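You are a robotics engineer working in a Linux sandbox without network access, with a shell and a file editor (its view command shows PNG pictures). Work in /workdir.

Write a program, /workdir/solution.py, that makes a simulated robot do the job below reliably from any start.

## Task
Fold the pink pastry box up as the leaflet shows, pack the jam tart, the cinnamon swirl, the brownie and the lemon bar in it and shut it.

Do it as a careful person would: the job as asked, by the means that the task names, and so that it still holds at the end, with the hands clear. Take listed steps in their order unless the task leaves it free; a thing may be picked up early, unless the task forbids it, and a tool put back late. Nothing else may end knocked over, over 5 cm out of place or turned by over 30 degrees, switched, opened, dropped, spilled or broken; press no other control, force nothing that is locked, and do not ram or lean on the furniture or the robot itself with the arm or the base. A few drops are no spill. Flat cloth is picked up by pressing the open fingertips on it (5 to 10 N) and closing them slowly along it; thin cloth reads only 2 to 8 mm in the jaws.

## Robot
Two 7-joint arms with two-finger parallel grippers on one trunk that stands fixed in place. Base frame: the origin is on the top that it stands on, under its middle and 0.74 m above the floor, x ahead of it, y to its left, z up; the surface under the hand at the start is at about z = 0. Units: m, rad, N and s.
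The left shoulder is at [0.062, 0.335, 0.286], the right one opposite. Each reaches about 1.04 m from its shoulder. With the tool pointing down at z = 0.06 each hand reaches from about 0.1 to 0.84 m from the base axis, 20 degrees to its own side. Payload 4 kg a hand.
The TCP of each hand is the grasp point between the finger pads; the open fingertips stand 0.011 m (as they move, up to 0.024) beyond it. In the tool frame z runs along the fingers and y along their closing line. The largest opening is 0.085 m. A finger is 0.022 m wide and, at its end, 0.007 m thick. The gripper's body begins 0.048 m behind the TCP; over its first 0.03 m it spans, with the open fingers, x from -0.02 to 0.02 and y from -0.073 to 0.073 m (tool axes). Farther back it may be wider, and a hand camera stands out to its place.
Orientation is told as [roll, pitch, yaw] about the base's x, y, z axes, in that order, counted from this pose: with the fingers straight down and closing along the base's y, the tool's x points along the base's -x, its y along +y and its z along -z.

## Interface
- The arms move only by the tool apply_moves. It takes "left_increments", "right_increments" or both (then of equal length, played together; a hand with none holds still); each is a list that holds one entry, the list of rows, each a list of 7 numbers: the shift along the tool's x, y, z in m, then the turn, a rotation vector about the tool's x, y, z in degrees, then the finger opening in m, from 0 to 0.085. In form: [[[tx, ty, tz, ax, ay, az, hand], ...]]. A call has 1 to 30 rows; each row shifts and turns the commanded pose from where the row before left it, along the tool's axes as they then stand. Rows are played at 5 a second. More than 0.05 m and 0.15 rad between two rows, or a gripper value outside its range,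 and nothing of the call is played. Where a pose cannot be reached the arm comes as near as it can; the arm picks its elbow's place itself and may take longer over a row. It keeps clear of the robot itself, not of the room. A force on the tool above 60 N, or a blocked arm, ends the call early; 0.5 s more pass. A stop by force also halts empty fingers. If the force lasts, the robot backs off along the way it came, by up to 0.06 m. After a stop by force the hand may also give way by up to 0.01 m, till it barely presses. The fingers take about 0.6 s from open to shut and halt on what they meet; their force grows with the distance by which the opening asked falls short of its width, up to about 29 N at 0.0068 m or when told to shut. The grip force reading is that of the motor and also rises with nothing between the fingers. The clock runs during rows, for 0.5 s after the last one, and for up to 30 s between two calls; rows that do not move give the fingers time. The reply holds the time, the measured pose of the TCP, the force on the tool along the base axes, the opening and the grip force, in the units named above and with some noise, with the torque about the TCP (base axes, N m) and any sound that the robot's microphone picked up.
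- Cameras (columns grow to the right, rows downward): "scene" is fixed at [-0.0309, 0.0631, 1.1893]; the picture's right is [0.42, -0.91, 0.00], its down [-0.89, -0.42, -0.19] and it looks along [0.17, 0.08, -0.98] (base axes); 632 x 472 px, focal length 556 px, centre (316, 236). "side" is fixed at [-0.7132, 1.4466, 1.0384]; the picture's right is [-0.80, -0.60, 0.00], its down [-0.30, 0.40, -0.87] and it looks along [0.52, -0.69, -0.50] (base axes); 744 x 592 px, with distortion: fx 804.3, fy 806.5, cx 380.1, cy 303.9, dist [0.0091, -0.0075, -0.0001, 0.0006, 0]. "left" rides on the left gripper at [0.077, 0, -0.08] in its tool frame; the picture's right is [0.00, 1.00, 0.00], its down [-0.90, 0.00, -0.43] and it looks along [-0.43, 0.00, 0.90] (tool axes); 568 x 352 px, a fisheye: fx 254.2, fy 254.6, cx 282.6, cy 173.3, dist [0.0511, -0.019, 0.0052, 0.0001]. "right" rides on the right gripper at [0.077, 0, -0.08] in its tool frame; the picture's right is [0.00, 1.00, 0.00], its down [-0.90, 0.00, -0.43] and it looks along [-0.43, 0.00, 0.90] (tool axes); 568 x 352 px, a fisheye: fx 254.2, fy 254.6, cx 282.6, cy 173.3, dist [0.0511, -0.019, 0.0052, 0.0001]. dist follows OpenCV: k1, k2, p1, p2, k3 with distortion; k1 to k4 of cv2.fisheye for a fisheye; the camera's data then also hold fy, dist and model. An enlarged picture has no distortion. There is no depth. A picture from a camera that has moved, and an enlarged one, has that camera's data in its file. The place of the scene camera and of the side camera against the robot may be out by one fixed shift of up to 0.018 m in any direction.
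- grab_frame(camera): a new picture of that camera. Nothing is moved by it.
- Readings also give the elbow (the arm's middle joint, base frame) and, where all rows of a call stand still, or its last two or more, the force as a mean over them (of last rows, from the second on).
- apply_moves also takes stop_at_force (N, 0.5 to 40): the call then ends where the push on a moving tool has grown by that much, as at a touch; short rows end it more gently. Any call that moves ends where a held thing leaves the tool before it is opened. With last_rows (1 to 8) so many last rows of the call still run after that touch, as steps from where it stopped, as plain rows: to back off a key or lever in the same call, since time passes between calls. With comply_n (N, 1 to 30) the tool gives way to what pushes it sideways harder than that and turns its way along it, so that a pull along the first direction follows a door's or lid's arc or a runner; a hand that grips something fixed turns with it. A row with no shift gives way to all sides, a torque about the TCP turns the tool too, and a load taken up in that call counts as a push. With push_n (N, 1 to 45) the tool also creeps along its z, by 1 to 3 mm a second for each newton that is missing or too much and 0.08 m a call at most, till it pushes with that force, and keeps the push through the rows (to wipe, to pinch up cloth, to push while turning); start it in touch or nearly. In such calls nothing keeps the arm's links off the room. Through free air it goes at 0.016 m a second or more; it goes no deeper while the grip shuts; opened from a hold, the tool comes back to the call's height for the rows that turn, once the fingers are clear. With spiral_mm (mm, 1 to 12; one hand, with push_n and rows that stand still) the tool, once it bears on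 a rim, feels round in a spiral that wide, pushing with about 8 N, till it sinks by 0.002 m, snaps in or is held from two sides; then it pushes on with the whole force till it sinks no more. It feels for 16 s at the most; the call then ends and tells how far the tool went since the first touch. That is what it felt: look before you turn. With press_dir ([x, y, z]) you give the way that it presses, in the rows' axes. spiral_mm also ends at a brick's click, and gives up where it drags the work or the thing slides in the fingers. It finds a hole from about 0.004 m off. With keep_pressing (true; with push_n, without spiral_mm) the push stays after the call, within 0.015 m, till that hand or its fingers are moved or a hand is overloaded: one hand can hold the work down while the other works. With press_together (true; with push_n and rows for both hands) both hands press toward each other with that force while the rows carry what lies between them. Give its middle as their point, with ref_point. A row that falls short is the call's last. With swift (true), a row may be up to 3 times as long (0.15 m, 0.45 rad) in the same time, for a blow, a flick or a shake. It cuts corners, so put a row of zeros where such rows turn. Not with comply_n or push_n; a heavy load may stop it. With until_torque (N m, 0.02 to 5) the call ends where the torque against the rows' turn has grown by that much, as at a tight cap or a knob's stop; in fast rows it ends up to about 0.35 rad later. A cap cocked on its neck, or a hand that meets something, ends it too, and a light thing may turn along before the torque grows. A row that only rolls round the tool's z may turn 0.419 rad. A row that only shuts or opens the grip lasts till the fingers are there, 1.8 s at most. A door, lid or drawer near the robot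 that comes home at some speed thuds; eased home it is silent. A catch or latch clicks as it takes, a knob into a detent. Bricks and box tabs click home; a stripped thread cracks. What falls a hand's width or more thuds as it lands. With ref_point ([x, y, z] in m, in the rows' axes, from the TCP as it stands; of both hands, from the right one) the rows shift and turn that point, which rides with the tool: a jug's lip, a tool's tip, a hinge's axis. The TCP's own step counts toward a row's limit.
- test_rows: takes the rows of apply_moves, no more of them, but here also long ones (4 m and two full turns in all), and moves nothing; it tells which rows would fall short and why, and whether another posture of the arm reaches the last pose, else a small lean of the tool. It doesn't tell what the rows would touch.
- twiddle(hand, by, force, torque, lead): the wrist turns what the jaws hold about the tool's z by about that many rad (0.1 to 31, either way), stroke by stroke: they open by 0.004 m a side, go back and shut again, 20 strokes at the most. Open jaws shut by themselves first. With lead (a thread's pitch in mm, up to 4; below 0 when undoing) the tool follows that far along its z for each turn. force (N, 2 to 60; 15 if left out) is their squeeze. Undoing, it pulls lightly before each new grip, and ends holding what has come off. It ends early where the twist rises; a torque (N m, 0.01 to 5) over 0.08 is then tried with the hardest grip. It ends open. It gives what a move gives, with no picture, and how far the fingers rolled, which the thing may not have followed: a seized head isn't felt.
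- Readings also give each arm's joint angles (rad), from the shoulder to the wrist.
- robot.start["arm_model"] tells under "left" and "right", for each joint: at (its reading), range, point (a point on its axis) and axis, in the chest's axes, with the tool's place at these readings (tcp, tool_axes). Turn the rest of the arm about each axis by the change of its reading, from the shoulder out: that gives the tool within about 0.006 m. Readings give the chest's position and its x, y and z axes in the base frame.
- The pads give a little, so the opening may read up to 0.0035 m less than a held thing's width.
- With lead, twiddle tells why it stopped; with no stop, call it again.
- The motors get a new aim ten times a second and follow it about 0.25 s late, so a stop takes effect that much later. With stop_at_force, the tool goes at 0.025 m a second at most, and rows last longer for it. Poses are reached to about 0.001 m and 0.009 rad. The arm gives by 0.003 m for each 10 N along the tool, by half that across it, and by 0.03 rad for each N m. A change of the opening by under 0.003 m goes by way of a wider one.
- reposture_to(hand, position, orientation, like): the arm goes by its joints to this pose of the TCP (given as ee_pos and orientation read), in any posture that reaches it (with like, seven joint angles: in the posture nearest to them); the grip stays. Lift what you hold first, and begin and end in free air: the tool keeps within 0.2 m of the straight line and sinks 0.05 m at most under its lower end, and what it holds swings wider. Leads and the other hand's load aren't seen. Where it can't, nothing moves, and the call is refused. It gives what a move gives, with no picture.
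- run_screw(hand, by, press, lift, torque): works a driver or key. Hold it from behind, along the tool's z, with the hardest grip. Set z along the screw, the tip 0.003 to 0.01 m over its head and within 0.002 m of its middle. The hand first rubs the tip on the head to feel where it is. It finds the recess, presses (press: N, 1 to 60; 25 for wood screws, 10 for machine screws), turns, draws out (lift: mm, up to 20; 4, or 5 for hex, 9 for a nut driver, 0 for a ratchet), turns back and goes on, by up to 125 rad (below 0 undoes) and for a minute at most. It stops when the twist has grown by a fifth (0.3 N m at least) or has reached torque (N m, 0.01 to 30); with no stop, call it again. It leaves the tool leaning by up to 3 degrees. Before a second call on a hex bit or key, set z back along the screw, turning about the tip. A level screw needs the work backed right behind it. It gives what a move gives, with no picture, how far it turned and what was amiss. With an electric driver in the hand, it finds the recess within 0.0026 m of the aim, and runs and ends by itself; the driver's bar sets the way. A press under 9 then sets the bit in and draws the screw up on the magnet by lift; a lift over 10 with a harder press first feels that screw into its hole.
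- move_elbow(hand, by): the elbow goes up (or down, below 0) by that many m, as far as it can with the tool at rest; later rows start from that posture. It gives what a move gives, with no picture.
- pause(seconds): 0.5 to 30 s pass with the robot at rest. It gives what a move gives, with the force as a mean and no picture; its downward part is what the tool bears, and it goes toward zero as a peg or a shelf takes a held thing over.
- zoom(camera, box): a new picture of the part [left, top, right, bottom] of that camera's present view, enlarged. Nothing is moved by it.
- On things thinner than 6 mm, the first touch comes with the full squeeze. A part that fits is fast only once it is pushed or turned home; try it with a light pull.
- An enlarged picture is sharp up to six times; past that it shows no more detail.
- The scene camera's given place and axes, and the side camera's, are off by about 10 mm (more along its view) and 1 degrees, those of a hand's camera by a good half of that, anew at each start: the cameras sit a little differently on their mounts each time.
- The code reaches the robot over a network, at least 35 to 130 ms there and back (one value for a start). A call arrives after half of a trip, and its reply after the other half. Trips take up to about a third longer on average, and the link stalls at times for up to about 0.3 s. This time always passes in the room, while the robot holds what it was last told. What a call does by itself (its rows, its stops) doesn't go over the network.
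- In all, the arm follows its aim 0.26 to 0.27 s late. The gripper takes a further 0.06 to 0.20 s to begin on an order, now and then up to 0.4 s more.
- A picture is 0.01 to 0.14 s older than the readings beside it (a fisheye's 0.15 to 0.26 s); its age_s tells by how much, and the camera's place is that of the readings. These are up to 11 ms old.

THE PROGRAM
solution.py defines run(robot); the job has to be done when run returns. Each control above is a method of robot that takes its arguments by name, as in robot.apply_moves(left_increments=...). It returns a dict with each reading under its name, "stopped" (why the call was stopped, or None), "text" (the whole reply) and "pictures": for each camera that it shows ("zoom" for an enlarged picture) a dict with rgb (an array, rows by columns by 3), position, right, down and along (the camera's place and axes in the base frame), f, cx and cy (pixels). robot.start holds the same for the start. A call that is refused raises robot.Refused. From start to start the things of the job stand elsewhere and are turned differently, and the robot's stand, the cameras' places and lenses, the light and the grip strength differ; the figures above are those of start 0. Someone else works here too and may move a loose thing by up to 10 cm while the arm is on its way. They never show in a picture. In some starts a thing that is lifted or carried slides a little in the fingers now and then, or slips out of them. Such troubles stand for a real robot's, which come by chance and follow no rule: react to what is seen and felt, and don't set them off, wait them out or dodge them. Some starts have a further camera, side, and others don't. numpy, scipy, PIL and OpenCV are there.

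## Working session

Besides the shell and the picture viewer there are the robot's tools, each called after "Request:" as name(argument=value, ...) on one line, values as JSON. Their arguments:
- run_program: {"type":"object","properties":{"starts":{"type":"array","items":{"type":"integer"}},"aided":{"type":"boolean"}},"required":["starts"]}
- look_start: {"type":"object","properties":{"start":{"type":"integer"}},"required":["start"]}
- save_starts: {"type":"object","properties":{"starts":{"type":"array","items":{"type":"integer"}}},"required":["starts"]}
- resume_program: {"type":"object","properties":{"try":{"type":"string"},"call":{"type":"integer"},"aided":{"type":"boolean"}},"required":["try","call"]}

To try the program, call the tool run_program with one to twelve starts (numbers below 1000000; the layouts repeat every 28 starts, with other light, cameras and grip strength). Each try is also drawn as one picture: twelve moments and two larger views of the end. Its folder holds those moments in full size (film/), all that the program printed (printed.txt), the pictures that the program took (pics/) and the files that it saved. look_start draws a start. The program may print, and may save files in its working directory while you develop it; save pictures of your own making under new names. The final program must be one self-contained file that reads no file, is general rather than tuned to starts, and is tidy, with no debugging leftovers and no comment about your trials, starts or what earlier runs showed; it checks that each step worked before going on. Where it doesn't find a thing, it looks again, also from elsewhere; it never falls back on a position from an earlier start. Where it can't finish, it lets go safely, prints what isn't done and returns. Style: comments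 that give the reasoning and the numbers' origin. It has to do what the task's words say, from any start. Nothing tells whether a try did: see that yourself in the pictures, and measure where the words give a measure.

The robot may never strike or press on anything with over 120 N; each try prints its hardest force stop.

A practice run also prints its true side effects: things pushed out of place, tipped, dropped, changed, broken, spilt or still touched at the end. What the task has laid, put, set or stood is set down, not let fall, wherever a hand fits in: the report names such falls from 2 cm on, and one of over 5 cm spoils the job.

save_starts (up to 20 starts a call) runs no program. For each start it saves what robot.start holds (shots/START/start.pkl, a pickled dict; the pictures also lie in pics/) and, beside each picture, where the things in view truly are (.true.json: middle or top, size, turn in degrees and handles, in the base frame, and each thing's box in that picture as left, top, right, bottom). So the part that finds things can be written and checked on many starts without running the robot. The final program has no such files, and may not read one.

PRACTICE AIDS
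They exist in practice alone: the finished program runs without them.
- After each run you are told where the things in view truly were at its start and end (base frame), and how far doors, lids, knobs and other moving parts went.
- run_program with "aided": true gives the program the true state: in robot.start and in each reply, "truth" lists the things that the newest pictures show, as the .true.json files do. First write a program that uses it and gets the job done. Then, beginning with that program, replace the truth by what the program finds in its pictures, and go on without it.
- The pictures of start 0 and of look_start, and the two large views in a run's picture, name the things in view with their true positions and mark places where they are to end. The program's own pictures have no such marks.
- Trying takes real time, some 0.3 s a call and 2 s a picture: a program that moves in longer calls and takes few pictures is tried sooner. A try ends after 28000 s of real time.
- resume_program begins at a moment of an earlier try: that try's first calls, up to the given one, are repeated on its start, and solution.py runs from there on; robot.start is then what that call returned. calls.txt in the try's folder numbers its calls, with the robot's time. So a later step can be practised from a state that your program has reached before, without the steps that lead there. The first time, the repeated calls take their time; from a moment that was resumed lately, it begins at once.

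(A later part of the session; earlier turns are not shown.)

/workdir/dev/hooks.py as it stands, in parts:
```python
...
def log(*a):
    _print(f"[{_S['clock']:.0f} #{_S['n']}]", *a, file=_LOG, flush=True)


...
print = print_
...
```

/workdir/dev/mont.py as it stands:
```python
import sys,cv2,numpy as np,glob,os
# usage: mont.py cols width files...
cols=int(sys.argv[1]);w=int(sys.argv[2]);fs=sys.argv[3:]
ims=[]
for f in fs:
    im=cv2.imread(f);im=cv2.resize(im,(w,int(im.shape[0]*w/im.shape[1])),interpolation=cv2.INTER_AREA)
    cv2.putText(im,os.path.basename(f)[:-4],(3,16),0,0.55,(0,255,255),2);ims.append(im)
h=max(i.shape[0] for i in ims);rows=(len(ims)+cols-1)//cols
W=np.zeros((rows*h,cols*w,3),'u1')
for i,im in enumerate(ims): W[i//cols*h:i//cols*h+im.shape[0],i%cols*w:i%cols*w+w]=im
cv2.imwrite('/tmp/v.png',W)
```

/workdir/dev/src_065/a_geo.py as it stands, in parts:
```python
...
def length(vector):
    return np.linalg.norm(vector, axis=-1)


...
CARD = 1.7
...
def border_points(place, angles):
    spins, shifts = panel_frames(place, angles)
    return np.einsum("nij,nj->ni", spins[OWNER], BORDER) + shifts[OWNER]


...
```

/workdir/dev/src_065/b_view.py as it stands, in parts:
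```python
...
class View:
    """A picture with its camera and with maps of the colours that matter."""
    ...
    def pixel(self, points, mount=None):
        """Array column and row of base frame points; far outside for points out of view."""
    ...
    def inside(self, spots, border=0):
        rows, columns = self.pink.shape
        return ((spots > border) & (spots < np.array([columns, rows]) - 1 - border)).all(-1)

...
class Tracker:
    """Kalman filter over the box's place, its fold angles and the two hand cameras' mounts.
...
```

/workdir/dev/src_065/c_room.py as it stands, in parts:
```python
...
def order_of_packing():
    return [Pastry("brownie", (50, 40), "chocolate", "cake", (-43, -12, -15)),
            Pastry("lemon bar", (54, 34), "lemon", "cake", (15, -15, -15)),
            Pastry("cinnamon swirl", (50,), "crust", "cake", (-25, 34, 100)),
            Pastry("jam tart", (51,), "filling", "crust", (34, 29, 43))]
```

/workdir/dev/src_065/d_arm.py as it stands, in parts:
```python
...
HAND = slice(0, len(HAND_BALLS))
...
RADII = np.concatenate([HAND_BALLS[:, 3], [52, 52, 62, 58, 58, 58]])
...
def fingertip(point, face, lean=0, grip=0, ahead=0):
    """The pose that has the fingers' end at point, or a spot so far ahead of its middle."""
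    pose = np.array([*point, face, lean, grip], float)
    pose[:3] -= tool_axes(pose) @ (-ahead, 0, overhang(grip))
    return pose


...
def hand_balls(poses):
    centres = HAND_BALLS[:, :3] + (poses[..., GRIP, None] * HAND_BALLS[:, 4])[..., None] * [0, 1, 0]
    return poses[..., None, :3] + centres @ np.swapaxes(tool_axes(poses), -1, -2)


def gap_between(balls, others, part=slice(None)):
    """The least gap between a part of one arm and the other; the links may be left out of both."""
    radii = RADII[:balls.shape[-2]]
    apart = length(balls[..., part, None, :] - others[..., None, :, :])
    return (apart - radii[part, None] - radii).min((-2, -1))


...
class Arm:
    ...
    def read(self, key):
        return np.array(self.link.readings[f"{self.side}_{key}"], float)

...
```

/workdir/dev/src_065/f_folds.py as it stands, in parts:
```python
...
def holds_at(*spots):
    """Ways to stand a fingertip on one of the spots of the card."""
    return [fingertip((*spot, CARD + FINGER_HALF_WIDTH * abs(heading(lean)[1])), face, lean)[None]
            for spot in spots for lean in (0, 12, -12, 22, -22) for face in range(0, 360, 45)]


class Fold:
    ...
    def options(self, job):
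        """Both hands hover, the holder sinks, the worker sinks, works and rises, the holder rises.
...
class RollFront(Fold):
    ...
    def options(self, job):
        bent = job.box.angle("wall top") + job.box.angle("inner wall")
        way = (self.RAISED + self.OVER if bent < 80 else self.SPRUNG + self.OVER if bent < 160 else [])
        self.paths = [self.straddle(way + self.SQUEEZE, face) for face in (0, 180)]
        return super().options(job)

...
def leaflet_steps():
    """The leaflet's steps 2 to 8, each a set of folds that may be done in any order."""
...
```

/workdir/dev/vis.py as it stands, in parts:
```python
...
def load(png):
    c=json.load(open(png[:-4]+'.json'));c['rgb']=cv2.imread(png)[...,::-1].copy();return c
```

```bash
cd /workdir; cat > /tmp/t.py <<'EOF'
exec(open('/workdir/dev/sv.py').read().split("if __name__")[0])
np.set_printoptions(precision=1)
ang=np.array([0]+[90]*9+[0,0,90,90,68.])
W=border_points((0,0,0),ang);W=W[W[:,2]>20]
for du in (0,3,4,6):
  print('du',du)
  for p in order_of_packing():
    g=[]
    for lean,turn in ((0,0),(0,180),(14,0),(-14,180)):
        put=fingertip((p.slot[0]+du,p.slot[1],CARD+9),p.slot[2]+turn,lean,p.size[-1]+6)
        b=hand_balls(np.array([put+np.eye(6)[2]*z for z in range(0,60,5)]))
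        d=(length(b[:,:,None]-W)-RADII[HAND,None])
        g.append(d.min());w=W[np.unravel_index(d.argmin(),d.shape)[2]]
    print('  ',p.name,np.array(g),w)
# wing holds
class J: pass
j=J();j.box=Tracker();j.hover_height=lambda:150;j.arms=[None]
j.box.state[3:18]=[0]+[90]*9+[14,0,90,0,38.]
f=leaflet_steps()[7][1][1]
f.holds=holds_at((55,190),(42,190),(30,190),(20,190))
a=j.box.angles;a[10:12]=0
W=border_points((0,0,0),a);W=W[W[:,2]>20]
for o in f.options(j):
    print(o.poses[1][3:5])
    for c,run in o.holds:
        print('   ',round(c),run[1][[0,1,3,4]],round((length(hand_balls(run[1])[:,None]-W)-RADII[HAND,None]).min(),1),round(gap_between(hand_balls(run),hand_balls(o.poses)).min(),1))
EOF
python3 /tmp/t.py; sed -n 1,40p src/e_plan.py
```

```text
du 0
   brownie [1.9 1.9 2.  2. ] [-69.9 -62.   54.9]
   lemon bar [2.1 2.1 2.1 2.1] [ -9.1 -62.   54.9]
   cinnamon swirl [1.2 1.2 1.2 1.2] [-81.   12.3  54.8]
   jam tart [2.7 2.7 5.4 5.4] [23.  64.5 23.9]
du 3
   brownie [1.7 1.7 2.1 2.1] [-63.8 -62.   54.9]
   lemon bar [2.1 2.1 2.1 2.1] [ -9.1 -62.   54.9]
   cinnamon swirl [2.9 2.9 3.2 3.2] [-81.   12.3  54.8]
   jam tart [0.7 0.7 3.7 3.7] [23.  64.5 23.9]
du 4
   brownie [1.7 1.7 2.  2. ] [-63.8 -62.   54.9]
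   lemon bar [2.1 2.1 2.2 2.2] [ -9.1 -62.   54.9]
   cinnamon swirl [3.5 3.5 4.  4. ] [-81.   12.3  54.8]
   jam tart [0.1 0.1 3.3 3.3] [23.  64.5 23.9]
du 6
   brownie [1.9 1.9 2.  2. ] [-63.8 -62.   54.9]
   lemon bar [2.1 2.1 2.1 2.1] [ -3.  -62.   54.9]
   cinnamon swirl [4.8 4.8 5.5 5.5] [-81.   12.3  54.8]
   jam tart [-1.  -1.   2.5  2.5] [23.  64.5 23.9]
[360.   0.]
    50 [ 55. 190. 180.   0.] 6.7 5.3
    32 [ 42. 185.  90.  12.] 3.7 19.1
    40 [ 45.5 186.5 135.   12. ] 2.0 22.3
    0 [ 47. 190. 180.  12.] 10.4 21.2
    41 [ 45.5 193.5 225.   12. ] 1.8 23.3
    33 [ 42. 195. 270.  12.] 3.7 8.4
    41 [ 45.5 193.5  45.  -12. ] 1.8 5.2
    33 [ 42. 195.  90. -12.] 3.7 8.4
    32 [ 42. 185. 270. -12.] 3.7 7.2
    111 [ 42. 181.  90.  22.] 3.7 26.2
    116 [ 51. 190. 180.  22.] 2.9 43.1
    117 [ 42. 199. 270.  22.] 2.7 21.9
    117 [ 42. 199.  90. -22.] 2.7 8.5
    111 [ 42. 181. 270. -22.] 3.7 14.2
    23 [ 30. 185.  90.  12.] 9.9 9.0
    24 [ 33.5 186.5 135.   12. ] 9.3 10.7
    29 [ 35. 190. 180.  12.] 22.3 9.7
    18 [ 33.5 193.5 225.   12. ] 9.2 11.9
    80 [ 30. 181.  90.  22.] 10.3 14.5
    110 [ 36.4 183.6 135.   22. ] 3.9 29.0
    80 [ 39. 190. 180.  22.] 12.6 31.4
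    111 [ 36.4 196.4 225.   22. ] 3.9 25.8
    87 [ 30. 199. 270.  22.] 8.6 12.1
    115 [ 30. 181. 270. -22.] 10.3 5.9
    126 [ 20. 181.  90.  22.] 17.4 4.9
    82 [ 26.4 183.6 135.   22. ] 9.7 19.7
    80 [ 29. 190. 180.  22.] 20.8 21.7
    82 [ 26.4 196.4 225.   22. ] 9.6 16.0
[540.   0.]


# ---------------------------------------------------------------------------- planning

HOVER = 150.0   # TCP height from which a hand clears the box's walls and its camera sees the box
HIGH = 380.0    # TCP height from which a hand clears the leaflet
CAMERA_SETBACK = 77.0

# An option is one way to do something, in the box frame: an arm and its poses; the runs of poses,
# each with a cost, that the other arm may keep step with; the fold angles that the card passes through;
# a cost of its own; and whatever its maker needs to recognise it.
Option = collections.namedtuple("Option", "arm poses holds angles cost tag")


def strain(slack, comfort):
    """A cost that is 0 with comfort to spare, grows as the slack is used up, then is infinite."""
    cost = np.where(slack < 0, np.inf, 200 * np.maximum(0, 1 - slack / comfort) ** 2)
    return cost.sum(-1)


def cheapest_ways(free, steps, start, weigh=lambda cells, _: np.ones(len(cells)), ring=False):
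    """Dijkstra's search over the free cells of a grid, which are numbered in their order. steps
    has the cost of a step along each axis, and weigh a factor for it between given cells; with
    ring, the last axis joins up. Returns each cell's cost from start, and its predecessor."""
    number = np.where(free, free.cumsum().reshape(free.shape) - 1, -1)
    number = np.pad(number, [(0, 1)] * (free.ndim - 1) + [(0, 0 if ring else 1)], constant_values=-1)
    edges = []
    for move in itertools.product((-1, 0, 1), repeat=free.ndim):
        if move > (0,) * free.ndim and np.count_nonzero(move) <= 2:
            beside = np.roll(number, move, range(free.ndim))
            ends = [cells[(number >= 0) & (beside >= 0)] for cells in (number, beside)]
            edges.append((*ends, weigh(*ends) * length(np.multiply(move, steps))))
    sources, targets, costs = (np.concatenate(column) for column in zip(*edges))
    graph = coo_matrix((costs, (sources, targets)), (free.sum(),) * 2).tocsr()
    return dijkstra(graph, directed=False, indices=start, return_predecessors=True)


def way_to(cell, before):
    way = [cell]
    while before[way[0]] >= 0:
```

```bash
cd /workdir/runs/065_start261/pics; python3 /workdir/dev/mont.py 2 568 601_left.png 658_left.png 668_left.png 670_left.png 672_left.png 678_left.png; sed -n 42,135p /workdir/src/e_plan.py
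```

```text
    return way


def wall_grip(u, v, face):
    # At this height the pads hold the wall's upper 30 mm, and the tips stay above the pastries.
    return np.array([u, v, 47, face, 0, 30.0])


class Planner:
    """Finds routes for the hands, and places and routes for the box."""

    COMFORT = np.array([70, 35, 35])   # of reach, roll and gap, as in Arm.slack
    TRIP = 100                         # the cost of moving the box at all

    def __init__(self, room, box, arms):
        self.room, self.box, self.arms = room, box, arms
        self.failed = []

    def other(self, arm):
        return self.arms[1 - self.arms.index(arm)]

    def hand_route(self, arm, goal):
        """Poses that lead to goal clear of the room and the other arm, or None. The way is sought
        on a grid of place, height and roll, never lower than its ends, and then pulled straight.
        Near its ends it may be as tight as they are."""
        start, goal, still = arm.pose, arm.wound([goal])[0], self.other(arm).present_balls()

        def slack(poses):
            apart = gap_between(arm.balls(poses), still) - 25
            return np.concatenate([arm.slack(poses, self.room) - [10, 0, 10], apart[..., None]], -1)

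        tight = np.minimum(slack(np.array([start, goal])) - 4, 0)

        def clear(a, b):
            poses = np.linspace(a, b, 3 + int(length((b - a)[:4]) / 15))
            near = ramp(length(poses[:, None, :4] - [start[:4], goal[:4]]), 200, 60)
            return (slack(poses) >= (near[..., None] * tight).min(1)).all()

        route = [start, goal]
        if not clear(start, goal):
            low = min(start[Z], goal[Z], HIGH)
            axes = (np.arange(120, 541, 35), np.arange(-680, 681, 40), (low, (low + HIGH) / 2, HIGH),
                    np.arange(30, 331, 25), [0], [goal[GRIP]])
            nodes = np.stack(np.meshgrid(*axes, indexing="ij"), -1)[..., 0, 0, :].astype(float)
            nodes[..., YAW] += bearing(nodes[..., :3] - arm.shoulder)
            free = np.array([(slack(part) > 8).all(-1) for part in nodes])
            nodes = nodes[free]
            ends = [next((i for i in length(nodes[:, :4] - end[:4]).argsort()[:60] if clear(end, nodes[i])), None)
                    for end in (start, goal)]
            if None in ends:
                return None
            cost, before = cheapest_ways(free, (1, 1, 2, 1), ends[0])
            if np.isinf(cost[ends[1]]):
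                return None
            rest, route = [*nodes[way_to(ends[1], before)], goal], [start]
            while rest:
                skip = next((k for k in range(len(rest) - 1, 0, -1) if clear(route[-1], rest[k])), 0)
                route.append(rest[skip])
                rest = rest[skip + 1:]
        # No stretch may turn by half a turn, or the hand would take it the other way.
        return np.vstack([np.linspace(a, b, 2 + int(abs(b - a)[YAW] / 150))[1:] for a, b in zip(route, route[1:])])

    def viewpoint(self, spot, target, height, used):
        """An arm and a pose that bring a camera above spot, with target in the picture. The
        camera sees little of what lies behind it. It is placed and turned unlike the poses in used."""
        offsets = np.arange(-150, 151, 30)
        x, y, yaw = (axis.ravel() for axis in np.meshgrid(offsets, offsets, np.arange(0, 360, 20)))
        camera = spot[:2] + np.c_[x, y]
        behind = ((camera - target[:2]) * heading(yaw)).sum(1)
        cost = 2 * np.hypot(x, y) + 4 * np.maximum(behind, 0)
        for pose in used:
            cost += 300 * (abs(wrap(yaw - pose[YAW])) < 60)
            cost += 300 * (length(camera - pose[:2] + CAMERA_SETBACK * heading(pose[YAW])) < 55)
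        choices = []
        for arm in [arm for arm in self.arms if arm.sighted]:
            poses = np.c_[camera + CAMERA_SETBACK * heading(yaw), 0 * x + height, yaw, 0 * x, 0 * x + arm.pose[GRIP]]
            poses = arm.wound(poses[:, None])[:, 0]
            total = cost + strain(arm.slack(poses, self.room), self.COMFORT) + length((poses - arm.pose)[:, :4]) / 4
            total += 60 * (gap_between(arm.balls(poses), self.other(arm).present_balls()) < 25)
            choices.append((total.min(), arm, poses[total.argmin()]))
        cost, arm, pose = min(choices, key=lambda choice: choice[0], default=(np.inf, None, None))
        if np.isinf(cost):
            raise Trouble("no camera can be brought there")
        return arm, pose

    def grips(self):
        """The ways to take hold of the box by a wall that stands."""
        walls = [(sign * 81.5, 0, 90) for sign, name in ((1, "right side"), (-1, "left side"))
                 if self.box.angle(name) > 60]
        if self.box.angle("inner wall") > 80:
            walls.append((0, -64.5, 0))
        return [(arm, wall_grip(u, v, face + turn)) for arm in self.arms for u, v, face in walls for turn in (0, 180)]

    def hover_height(self):
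```

View /tmp/v.png

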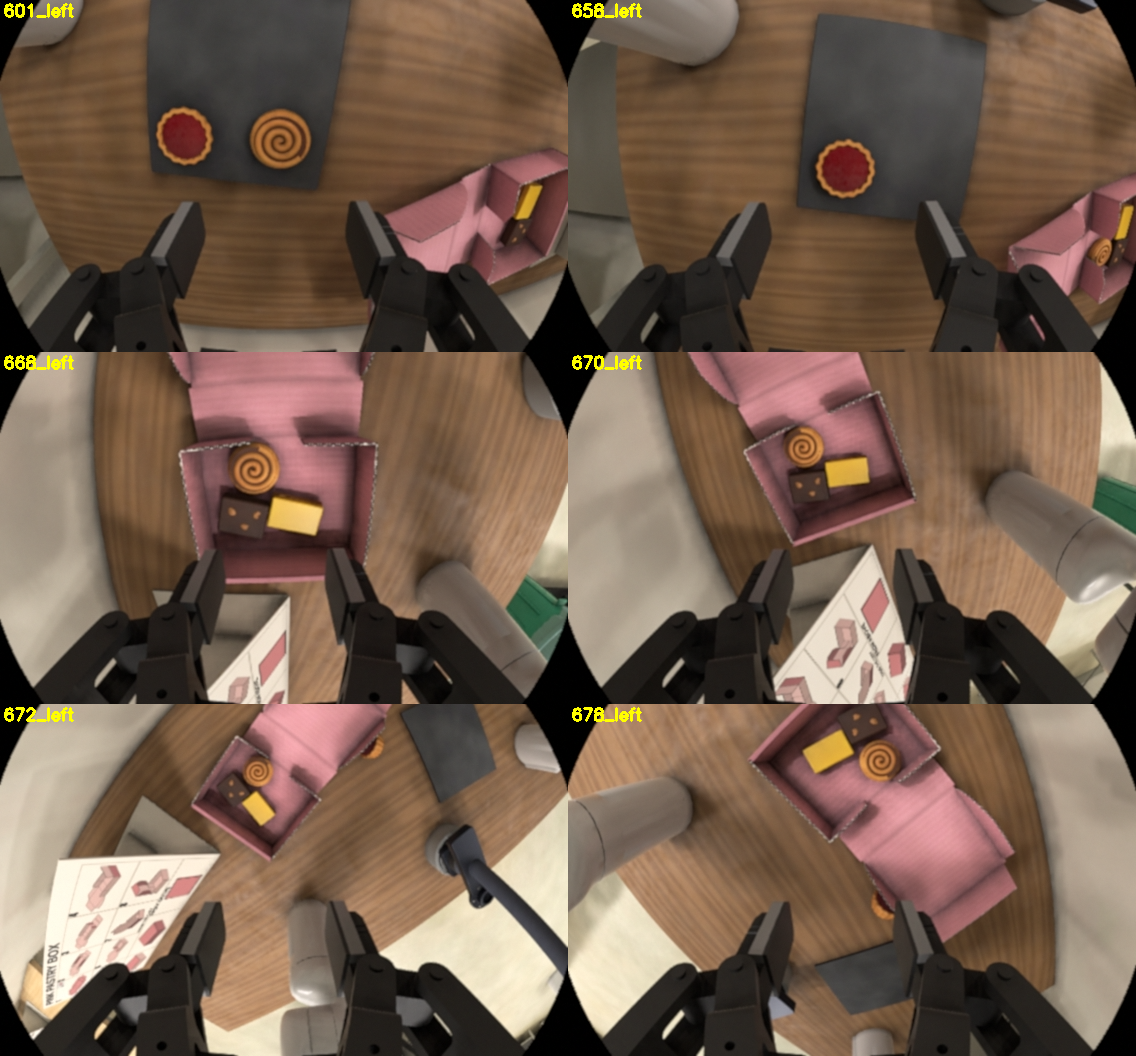

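```bash
cd /workdir; cat > /tmp/t.py <<'EOF'
exec(open('/workdir/dev/sv.py').read().split("if __name__")[0])
import json
ims=[]
for f in sorted(glob.glob('runs/065_start261/pics/*.png')):
    n=int(f.split('/')[-1][:3])
    if not (610<n<640 or 670<n<700): continue
    p=json.load(open(f[:-4]+'.json'));p['rgb']=cv2.imread(f)[...,::-1]
    v=View(p,'left',np.zeros(6))
    s=v.pixel(np.array([[265,30,22.] if n>660 else [330,80,20.]]))[0].astype(int)
    if not v.inside(s): continue
    h=40 if n>660 else 110
    im=np.pad(p['rgb'],((h,h),(h,h),(0,0)))[s[1]:s[1]+2*h,s[0]:s[0]+2*h,::-1]
    im=cv2.resize(im,(240,240),interpolation=cv2.INTER_CUBIC);cv2.putText(im,str(n),(5,20),0,.6,(0,255,255),2);ims.append(im)
ims+=[0*ims[0]]*(-len(ims)%5)
cv2.imwrite('/tmp/v.png',np.vstack([np.hstack(ims[i:i+5]) for i in range(0,len(ims),5)]))
EOF
python3 /tmp/t.py; sed -n 135,215p src/e_plan.py
```

```text
    def hover_height(self):
        return max(HOVER, border_points(self.box.place, self.box.angles)[:, 2].max() + 60)

    def from_above(self, poses):
        """For each pose, a run of two: itself and the pose from which the hand comes down on it."""
        return np.stack([poses, changed(poses, Z, self.hover_height())], -2)

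    def slack(self, arm, poses, places):
        """An arm's least slack over a run of poses of the box frame, for each place of the box."""
        return arm.slack(arm.wound(in_base(poses, places[:, None])), self.room).min(1)

    def clearance(self, places, angles, under_robot=True):
        """For each place and each kind of obstacle, how near the card comes to it."""
        outline = border_points((0, 0, 0), angles)[SPARSE & (CUT | (OWNER == INDEX["base"]))]
        raised = outline[:, 2] > (4 if under_robot else -np.inf)
        parts = [[(gap[:, raised] if kind in Room.ROBOT else gap).min(-1, initial=np.inf)
                  for kind, gap in self.room.gaps(placed(outline, part[:, None]))]
                 for part in np.array_split(places, len(places) // 300 + 1)]
        return np.hstack(parts).T

    def box_routes(self, spacing, margin):
        """The places, on a grid of that spacing, that the box can be slid to, the cost of getting
        there, and each one's predecessor. A flat blank cannot be gripped, and so not turned. A box
        that starts within the margin of something may move, but only so that it is never deeper in."""
        here, angles, grips = self.box.place, self.box.angles, self.grips()
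        steps = spacing * np.array([1, 1, 0.5])
        axes = [np.arange(np.ceil((low - at) / step), (high - at) / step)
                for low, high, at, step in zip((60, -520), (540, 520), here, steps)]
        axes = [np.union1d(axis, [0]) for axis in axes] + [np.arange(360 / steps[2] if grips else 1)]
        cells = np.stack(np.meshgrid(*axes, indexing="ij"), -1)
        places, start = here + cells * steps, (cells == 0).all(-1)
        margins = np.minimum(margin, self.clearance(here[None], angles) - 3)
        free = (self.clearance(places.reshape(-1, 3), angles) >= margins).all(1).reshape(start.shape)
        if grips:
            slacks = [self.slack(arm, self.from_above(grip), places[free]) for arm, grip in grips]
            free[free] = (np.min(slacks, -1) > 10).any(0)
        free |= start
        places = places[free]

        def weigh(first, second):
            # A step sweeps the lid's end by up to 3.5 spacings, so the places between count too.
            # A turning card that clips a corner by 5 mm drags it along for 50, so room is worth a detour.
            step = places[second] - places[first]
            step[:, 2] = wrap(step[:, 2])
            gaps = np.min([self.clearance(places[first] + share * step, angles) for share in (0.3, 0.7)], 0)
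            return np.where((gaps >= margins).all(1), 1 + (np.maximum(30 - gaps.min(1), 0) / 10) ** 2, np.inf)

        cost, before = cheapest_ways(free, steps * (0.1, 0.1, 0.25), start[free].argmax(), weigh, ring=bool(grips))
        return places, np.where(cost > 0, cost + self.TRIP, np.inf), before

    def best_at(self, options, places, trip, spare):
        """The cheapest way, among options and places: cost, option, run of holds, place's number."""
        for place in self.failed:
            trip = trip + 300 * ((length((places - place)[:, :2]) < 50) & (abs(wrap(places[:, 2] - place[2])) < 25))
        best = (np.inf,)
        for option in options:
            cost, other = trip + option.cost, self.other(option.arm)
            live = np.flatnonzero(cost < best[0])
            # The places are tried in batches, cheapest first, as long as one may still win.
            for batch in np.array_split(live[cost[live].argsort()], len(live) // 400 + 1):
                batch = batch[cost[batch] < best[0]]
                cost[batch] += strain(self.slack(option.arm, option.poses, places[batch]) - spare, self.COMFORT)
                cost[batch] += np.where(self.clearance(places[batch], option.angles).min(1) < 2 + spare, np.inf, 0)
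                for extra, hold in option.holds:
                    batch = batch[cost[batch] < best[0]]
                    total = cost[batch] + extra
                    if hold is not None:
                        total += strain(self.slack(other, np.unique(hold, axis=0), places[batch]) - spare, self.COMFORT)
                        # The fold has seen to the gap between the hands; here the links count.
                        live = total < best[0]
                        a, b = (arm.balls(in_base(poses, places[batch[live], None]))
                                for arm, poses in ((option.arm, option.poses), (other, hold)))
                        apart = np.minimum(gap_between(a, b, LINKS), gap_between(b, a, LINKS)).min(1, keepdims=True)
                        total[live] += strain(apart - spare, 55)
                    if total.min(initial=np.inf) < best[0]:
                        best = (total.min(), option, hold, batch[total.argmin()])
        return best

    def choose(self, options):
        """The best option, its run of holds, and the box's route: one place if it can stay."""
        here = self.box.place[None]
```

View /tmp/v.png

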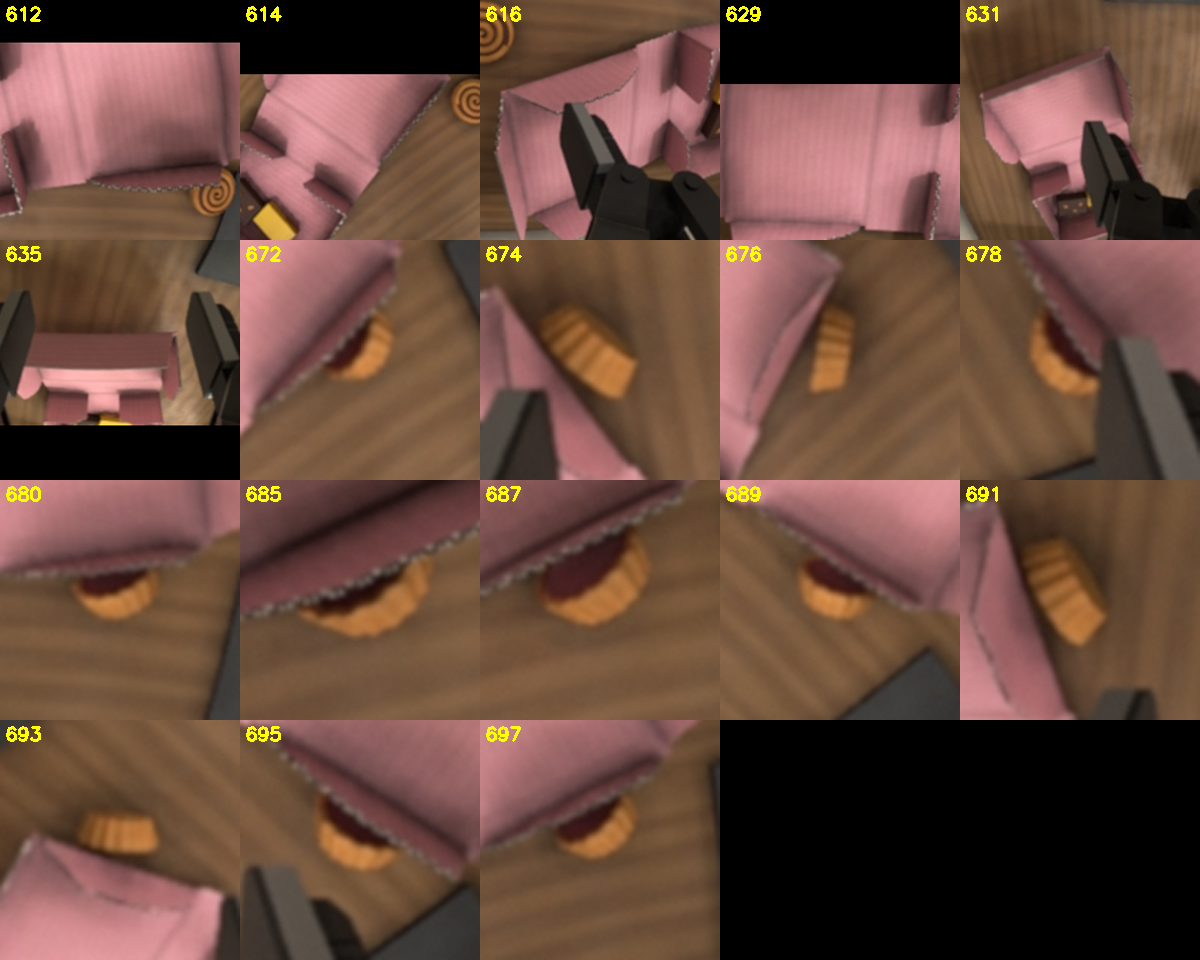

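```bash
cd /workdir; for f in $(grep -l "slipped out" runs/*/log.txt | grep -v "061_\|05[89]_"); do echo $f; grep -B3 -A5 "slipped out" $f | grep -v "INSPECT\|look\|choose" | cut -c1-150; done | head -90; cat dev/x_drop.py; cat shots/0/pics/*scene*.true.json | python3 -c "
import json,sys
d=json.load(sys.stdin)
for t in (d if isinstance(d,list) else d['things']):
    if 'pink' not in t['name']: print(t)"
```

```text
runs/049_start31/log.txt
[1169 #503]   locate jam tart True err [ 2. -1.  0.] true [ 312. -170. -134.] 0.017 0
[1179 #509]    TXT heard: thud
[1179 #509]    TXT stopped in row 11 (left hand): the held thing left the tool; the commanded pose is now the measured one
[1179 #509] PRINT While trying to pack the pastries: the pastry has slipped out of the left hand.
[1192 #515]   locate jam tart True err [ 0. -3.  0.] true [ 353. -111. -114.] 0.009 0
[1195 #517]   locate jam tart True err [-1. -1.  0.] true [ 353. -111. -114.] 0.009 0
runs/049_start64/log.txt
[1060 #450]   locate lemon bar True err [ 0.  0. -1.] true [ 268. -151.  -53.] 0.017 0
[1072 #456]    TXT heard: thud
[1072 #456]    TXT stopped in row 11 (left hand): the held thing left the tool; the commanded pose is now the measured one
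[1072 #456] PRINT While trying to pack the pastries: the pastry has slipped out of the left hand.
[1084 #462]   locate lemon bar True err [ 0. -1.  7.] true [265. -79. -19.] 0.014 9
[1088 #464]   locate lemon bar True err [1. 0. 4.] true [265. -79. -19.] 0.014 9
runs/053_start34/log.txt
[1732 #767]    lie lemon bar False 10.2
[1732 #767]    lie lemon bar False 10.2
[1737 #769]   locate lemon bar True err [ 4. -5. -2.] true [ 327. -133.   29.] 0.014 16
[1748 #774] PRINT While trying to pack the pastries: the pastry has slipped out of the left hand.
[1751 #776] PRINT Not done: pack the pastries; shut the lid.
[1753 #778] END real 2879
[1753 #778] Rbe=81 Lbe=82 B=13 Rw=78 Lw=88 Fl=72 {'brownie': ([-40.0, -11.0, 11.0], 0), 'lemon bar': ([88.0, 168.0, 13.0], 14), 'cinnamon swirl': ([14
runs/054_start42/log.txt
[1097 #469]   locate cinnamon swirl True err [-1.  1.  0.] true [ 245. -135.  119.] 0.017 0
[1108 #475]    TXT heard: thud
[1108 #475]    TXT stopped in row 10 (left hand): the held thing left the tool; the commanded pose is now the measured one
[1108 #475] PRINT While trying to pack the pastries: the pastry has slipped out of the left hand.
[1119 #481]   locate cinnamon swirl True err [0.1 0.9 0. ] true [276. -92. 148.] 0.016 17
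[1119 #481]   locate cinnamon swirl True err [0.1 0.9 0. ] true [276. -92. 148.] 0.016 17
[1127 #483]   locate cinnamon swirl True err [1.1 0.9 0. ] true [276. -92. 148.] 0.016 17
runs/055_start51/log.txt
[1270 #519]   locate cinnamon swirl True err [-1.  0.  0.] true [ 185. -154.  171.] 0.017 0
[1280 #524]    TXT stopped in row 5 (left hand): the held thing left the tool; the commanded pose is now the measured one
[1280 #524] PRINT While trying to pack the pastries: the pastry has slipped out of the left hand.
[1294 #530]   locate cinnamon swirl True err [0.7 0.2 0. ] true [ 175. -142. -179.] 0.017 0
[1294 #530]   locate cinnamon swirl True err [ 0.7 -0.8  0. ] true [ 175. -142. -179.] 0.017 0
[1299 #532]   locate cinnamon swirl True err [-1.3 -0.8  0. ] true [ 175. -142. -179.] 0.017 0
runs/060_start153/log.txt
[1095 #501]   locate jam tart True err [2. 0. 0.] true [ 324. -260.  139.] 0.017 0
[1106 #507]    TXT stopped in row 10 (left hand): the held thing left the tool; the commanded pose is now the measured one
[1106 #507] PRINT While trying to pack the pastries: the pastry has slipped out of the left hand.
[1116 #513]   locate jam tart True err [ 1.3 -0.4  0. ] true [ 301. -197.  157.] 0.017 0
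[1116 #513]   locate jam tart True err [ 0.3 -0.4  0. ] true [ 301. -197.  157.] 0.017 0
[1123 #515]   locate jam tart True err [2.3 0.6 0. ] true [ 301. -197.  157.] 0.017 0

# development only: let each pastry fall once, to exercise the recovery
_pick = Job.pick
_DROPPED = set()


def pick(self, pastry, arm, take):
    _pick(self, pastry, arm, take)
    if pastry.name in _DROPPED:
        return
    _DROPPED.add(pastry.name)
    rng = np.random.default_rng(int(abs(self.link.robot.start["left_ee_pos"][0]) * 1e4))
    kind = rng.permutation(["beside", "in", "lid", "edge"])[len(_DROPPED) - 1]
    if kind == "edge":
        way = (self.box.place - self.room.slate)[:2]
        spots = placed(np.array([(0, 103), (0, -103), (93, 0), (-93, 0)]), self.room.slate)
        spot = spots[length(spots - self.box.place[:2]).argmin()]
    else:
        spots = placed(np.array({"beside": [(116, 10), (-116, 10), (0, -102), (114, 190), (-114, 190)], "in": [(40, 25)], "lid": [(10, 185)]}[kind]), self.box.place)
        spot = spots[length(spots - arm.pose[:2]).argmin()]
    try:
        self.travel(arm, np.array([*spot, *arm.pose[2:]]))
    except OutOfReach:
        return
    log("DROP", kind, pastry.name, spot)
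    arm.unload()
    arm.set_jaws(min(85, arm.jaws() + 20))
    raise Trouble("test drop")


Job.pick = pick
_Sinit = Surroundings.__init__


def _sinit(self, pastry, *a):
    _Sinit(self, pastry, *a)
    if not self.flat or self.foot != 8:
        log("   lie", pastry.name, self.flat, round(float(self.foot), 1))


Surroundings.__init__ = _sinit
{'name': 'jam tart', 'centre': [0.214, -0.149, 0.017], 'size': [0.051, 0.051, 0.018], 'yaw': -94.0, 'tilt': 0, 'foot_top_z': [0.008, 0.026], 'box': [444, 273, 468, 297]}
{'name': 'cinnamon swirl', 'centre': [0.212, -0.233, 0.017], 'size': [0.05, 0.05, 0.018], 'yaw': -54.0, 'tilt': 0, 'foot_top_z': [0.008, 0.027], 'box': [479, 291, 504, 315]}
{'name': 'brownie', 'centre': [0.308, -0.158, 0.017], 'size': [0.05, 0.04, 0.018], 'yaw': -86.0, 'tilt': 0, 'foot_top_z': [0.008, 0.026], 'box': [462, 236, 490, 261]}
{'name': 'lemon bar', 'centre': [0.303, -0.241, 0.017], 'size': [0.054, 0.034, 0.018], 'yaw': -174.0, 'tilt': 0, 'foot_top_z': [0.008, 0.026], 'box': [499, 252, 522, 281]}
{'name': 'serving slate', 'centre': [0.259, -0.195, 0.004], 'size': [0.17, 0.19, 0.008], 'yaw': -94.0, 'tilt': 0, 'foot_top_z': [0.0, 0.008], 'box': [426, 221, 535, 334]}
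```

```bash
cd /workdir; python3 - <<'EOF'
import glob,re
for f in sorted(glob.glob('runs/0[456]*/log.txt')):
    if f[5:8] in ('066','061','058','059') or f[5:8]<'047': continue
    st='survey';ev=[]
    for l in open(f):
        if '] ==' in l: st=l.split('== ')[1].split(' real')[0]
        m=re.search(r'MOVED (.*?) \[(.*?)\] -> \[(.*?)\]',l)
        if m:
            a,b=[list(map(float,m.group(i).split())) for i in (2,3)]
            d=((a[0]-b[0])**2+(a[1]-b[1])**2)**.5
            if d>20: ev.append(f"{st[:9]}:{m.group(1)[:7]} {d:.0f} z{a[2]:.0f}>{b[2]:.0f}")
    if ev: print(f.split('/')[1],ev[:5])
EOF
```

```text
047_start35 ['shut the :jam tar 86 z11>11', 'shut the :cinnamo 79 z11>11', 'shut the :brownie 112 z11>11', 'shut the :lemon b 113 z11>11']
049_start33 ['shut the :jam tar 176 z11>11', 'shut the :cinnamo 184 z11>11', 'shut the :brownie 189 z11>11', 'shut the :lemon b 182 z11>11']
049_start57 ['shut the :jam tar 154 z11>11', 'shut the :cinnamo 136 z11>11', 'shut the :brownie 177 z11>11', 'shut the :lemon b 186 z11>11', 'shut the :jam tar 123 z11>11']
049_start58 ['shut the :jam tar 198 z11>11', 'shut the :cinnamo 163 z11>12', 'shut the :brownie 203 z11>12', 'shut the :lemon b 225 z11>11']
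053_start32 ['pack the :brownie 49 z145>9', 'pack the :jam tar 28 z129>9', 'shut the :jam tar 121 z11>11', 'shut the :cinnamo 120 z11>11', 'shut the :brownie 121 z11>11']
053_start34 ['pack the :lemon b 35 z137>14']
053_start39 ['shut the :jam tar 229 z11>11', 'shut the :cinnamo 246 z11>11', 'shut the :brownie 258 z11>11', 'shut the :lemon b 238 z11>11']
053_start84 ['shut the :jam tar 55 z11>11', 'shut the :cinnamo 55 z11>12', 'shut the :brownie 62 z11>12', 'shut the :lemon b 62 z11>12']
054_start37 ['shut the :jam tar 148 z11>11', 'shut the :cinnamo 165 z11>11', 'shut the :brownie 188 z11>11', 'shut the :lemon b 175 z11>11']
054_start38 ['shut the :jam tar 87 z11>11', 'shut the :cinnamo 121 z11>11', 'shut the :brownie 148 z11>11', 'shut the :lemon b 114 z11>11']
054_start42 ['shut the :jam tar 41 z11>11', 'shut the :cinnamo 51 z11>11', 'shut the :brownie 76 z11>11', 'shut the :lemon b 66 z11>11']
054_start43 ['shut the :jam tar 116 z11>11', 'shut the :cinnamo 115 z11>11', 'shut the :brownie 124 z11>11', 'shut the :lemon b 123 z11>11']
054_start55 ['shut the :jam tar 97 z11>11', 'shut the :cinnamo 104 z11>11', 'shut the :brownie 136 z11>11', 'shut the :lemon b 128 z11>11']
055_start44 ['pack the :brownie 55 z11>11', 'pack the :lemon b 56 z11>11']
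055_start45 ['shut the :jam tar 53 z11>11', 'shut the :cinnamo 46 z11>11', 'shut the :brownie 36 z11>11', 'shut the :lemon b 46 z11>11']
055_start46 ['pack the :jam tar 94 z17>17', 'shut the :jam tar 74 z11>11', 'shut the :cinnamo 92 z11>11', 'shut the :brownie 124 z11>11', 'shut the :lemon b 107 z11>11']
055_start48 ['shut the :jam tar 71 z11>11', 'shut the :cinnamo 98 z11>11', 'shut the :brownie 128 z11>11', 'shut the :lemon b 106 z11>11']
055_start49 ['shut the :jam tar 270 z11>12', 'shut the :cinnamo 270 z11>12', 'shut the :brownie 270 z11>11', 'shut the :lemon b 270 z11>12', 'shut the :jam tar 83 z11>11']
055_start50 ['shut the :jam tar 134 z11>11', 'shut the :cinnamo 114 z11>12', 'shut the :brownie 114 z11>12', 'shut the :lemon b 133 z11>12']
055_start51 ['fold in t:pastry  22 z133>133', 'pack the :cinnamo 94 z17>17']
055_start53 ['shut the :jam tar 223 z11>11', 'shut the :cinnamo 181 z11>11', 'shut the :brownie 110 z11>11', 'shut the :lemon b 168 z11>11']
055_start54 ['shut the :jam tar 72 z11>11', 'shut the :cinnamo 20 z11>11', 'shut the :brownie 30 z11>11', 'shut the :lemon b 57 z11>11', 'shut the :jam tar 183 z11>12']
057_start117 ['shut the :jam tar 121 z11>11', 'shut the :cinnamo 130 z11>11', 'shut the :brownie 136 z11>11', 'shut the :lemon b 127 z11>11']
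057_start119 ['fold in t:jam tar 48 z17>17', 'fold in t:cinnamo 32 z17>17', 'fold in t:brownie 46 z17>17', 'fold in t:lemon b 26 z17>17', 'fold in t:pastry  58 z133>133']
060_start115 ['pack the :cinnamo 77 z17>17', 'shut the :jam tar 142 z11>11', 'shut the :cinnamo 134 z11>11', 'shut the :brownie 157 z11>11', 'shut the :lemon b 162 z11>11']
060_start119 ['shut the :jam tar 106 z11>11', 'shut the :cinnamo 102 z11>11', 'shut the :brownie 128 z11>11', 'shut the :lemon b 126 z11>11']
060_start145 ['shut the :jam tar 138 z11>12', 'shut the :cinnamo 146 z11>12', 'shut the :brownie 153 z11>11', 'shut the :lemon b 144 z11>12']
060_start152 ['shut the :jam tar 89 z11>11', 'shut the :cinnamo 71 z11>11', 'shut the :brownie 44 z11>11', 'shut the :lemon b 44 z11>11']
060_start153 ['shut the :jam tar 115 z11>12', 'shut the :cinnamo 131 z11>12', 'shut the :brownie 129 z11>11', 'shut the :lemon b 111 z11>12']
060_start159 ['shut the :jam tar 31 z11>11', 'shut the :cinnamo 70 z11>11', 'shut the :brownie 104 z11>11', 'shut the :lemon b 54 z11>11', 'shut the :jam tar 60 z11>11']
060_start163 ['pack the :brownie 80 z11>11', 'shut the :jam tar 45 z11>11', 'shut the :cinnamo 44 z11>11', 'shut the :brownie 45 z11>11', 'shut the :lemon b 44 z11>11']
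064_start206 ['pack the :brownie 72 z11>11', 'shut the :jam tar 97 z11>11', 'shut the :cinnamo 125 z11>11', 'shut the :brownie 154 z11>11', 'shut the :lemon b 128 z11>11']
064_start234 ['pack the :cinnamo 89 z11>11', 'pack the :brownie 89 z11>11', 'pack the :lemon b 89 z11>11', 'shut the :jam tar 139 z11>11', 'shut the :cinnamo 149 z11>11']
064_start240 ['fold the :pastry  31 z133>133']
064_start241 ['pack the :jam tar 68 z17>17', 'shut the :jam tar 191 z11>11', 'shut the :cinnamo 237 z11>11', 'shut the :brownie 286 z11>11', 'shut the :lemon b 237 z11>11']
064_start242 ['shut the :jam tar 71 z11>11', 'shut the :cinnamo 91 z11>12', 'shut the :brownie 120 z11>12', 'shut the :lemon b 105 z11>11']
064_start246 ['shut the :jam tar 103 z11>11', 'shut the :cinnamo 74 z11>11', 'shut the :brownie 58 z11>11', 'shut the :lemon b 90 z11>11']
064_start248 ['shut the :jam tar 199 z11>11', 'shut the :cinnamo 177 z11>11', 'shut the :brownie 214 z11>11', 'shut the :lemon b 226 z11>11']
064_start249 ['shut the :jam tar 242 z11>11', 'shut the :cinnamo 197 z11>11', 'shut the :brownie 169 z11>11', 'shut the :lemon b 218 z11>11', 'shut the :jam tar 45 z11>11']
064_start250 ['shut the :jam tar 59 z11>12', 'shut the :cinnamo 57 z11>13', 'shut the :brownie 84 z11>13', 'shut the :lemon b 82 z11>12']
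064_start251 ['pack the :lemon b 53 z9>9', 'shut the :jam tar 123 z11>11', 'shut the :cinnamo 124 z11>11', 'shut the :brownie 162 z11>11', 'shut the :lemon b 154 z11>11']
```

```bash
cd /workdir && ls && ls dev src && wc -l src/* && cat dev/build.sh
```

```text
__pycache__
dev
pics
runs
shots
solution.py
src
start0
dev:
bel.py
build.sh
corners.py
e1.py
e10.py
e11.py
e12.py
e13.py
e14.py
e15.py
e16.py
e17.py
e18.py
e19.py
e2.py
e3.py
e3a.py
e4.py
e5.py
e6.py
e7.py
e8.py
e9.py
ed.py
gaps.py
grasp_map.py
hooks.py
kin.py
last.sh
layout.py
layout2.py
lg.sh
lib.py
lib0.py
lib1.py
looks.py
mk.sh
mock.py
mock_extra.py
mock_rescue.py
mockall.sh
mont.py
p1.py
pcol.py
plan_at.py
ploc.py
post.py
probe_state.py
rb_stats.py
recs.py
replay.py
rooms.py
rooms0.pkl
s1.py
show.sh
shut_stats.py
solution_056.py
solution_062.py
solution_065.py
src_044
src_050
src_054
src_055
src_056
src_060
src_061
src_064
src_065
sum.sh
sv.py
sv_all.py
vb.sh
vis.py
x1.py
x2.py
x_drop.py
x_reach.py
x_shut.py

src:
a_geo.py
b_view.py
c_room.py
d_arm.py
e_plan.py
f_folds.py
g_job.py
   206 src/a_geo.py
   317 src/b_view.py
   156 src/c_room.py
   282 src/d_arm.py
   382 src/e_plan.py
   381 src/f_folds.py
   431 src/g_job.py
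  2155 total
#!/bin/bash
# build.sh final | build.sh "PYTHON SETTINGS"
cd /workdir
if [ "$1" = final ]; then cat src/?_*.py > solution.py; else (cat src/?_*.py; echo; echo "$1"; cat dev/hooks.py; [ -n "$2" ] && cat $2) > solution.py; fi
python3 -m py_compile solution.py && wc -l solution.py
```

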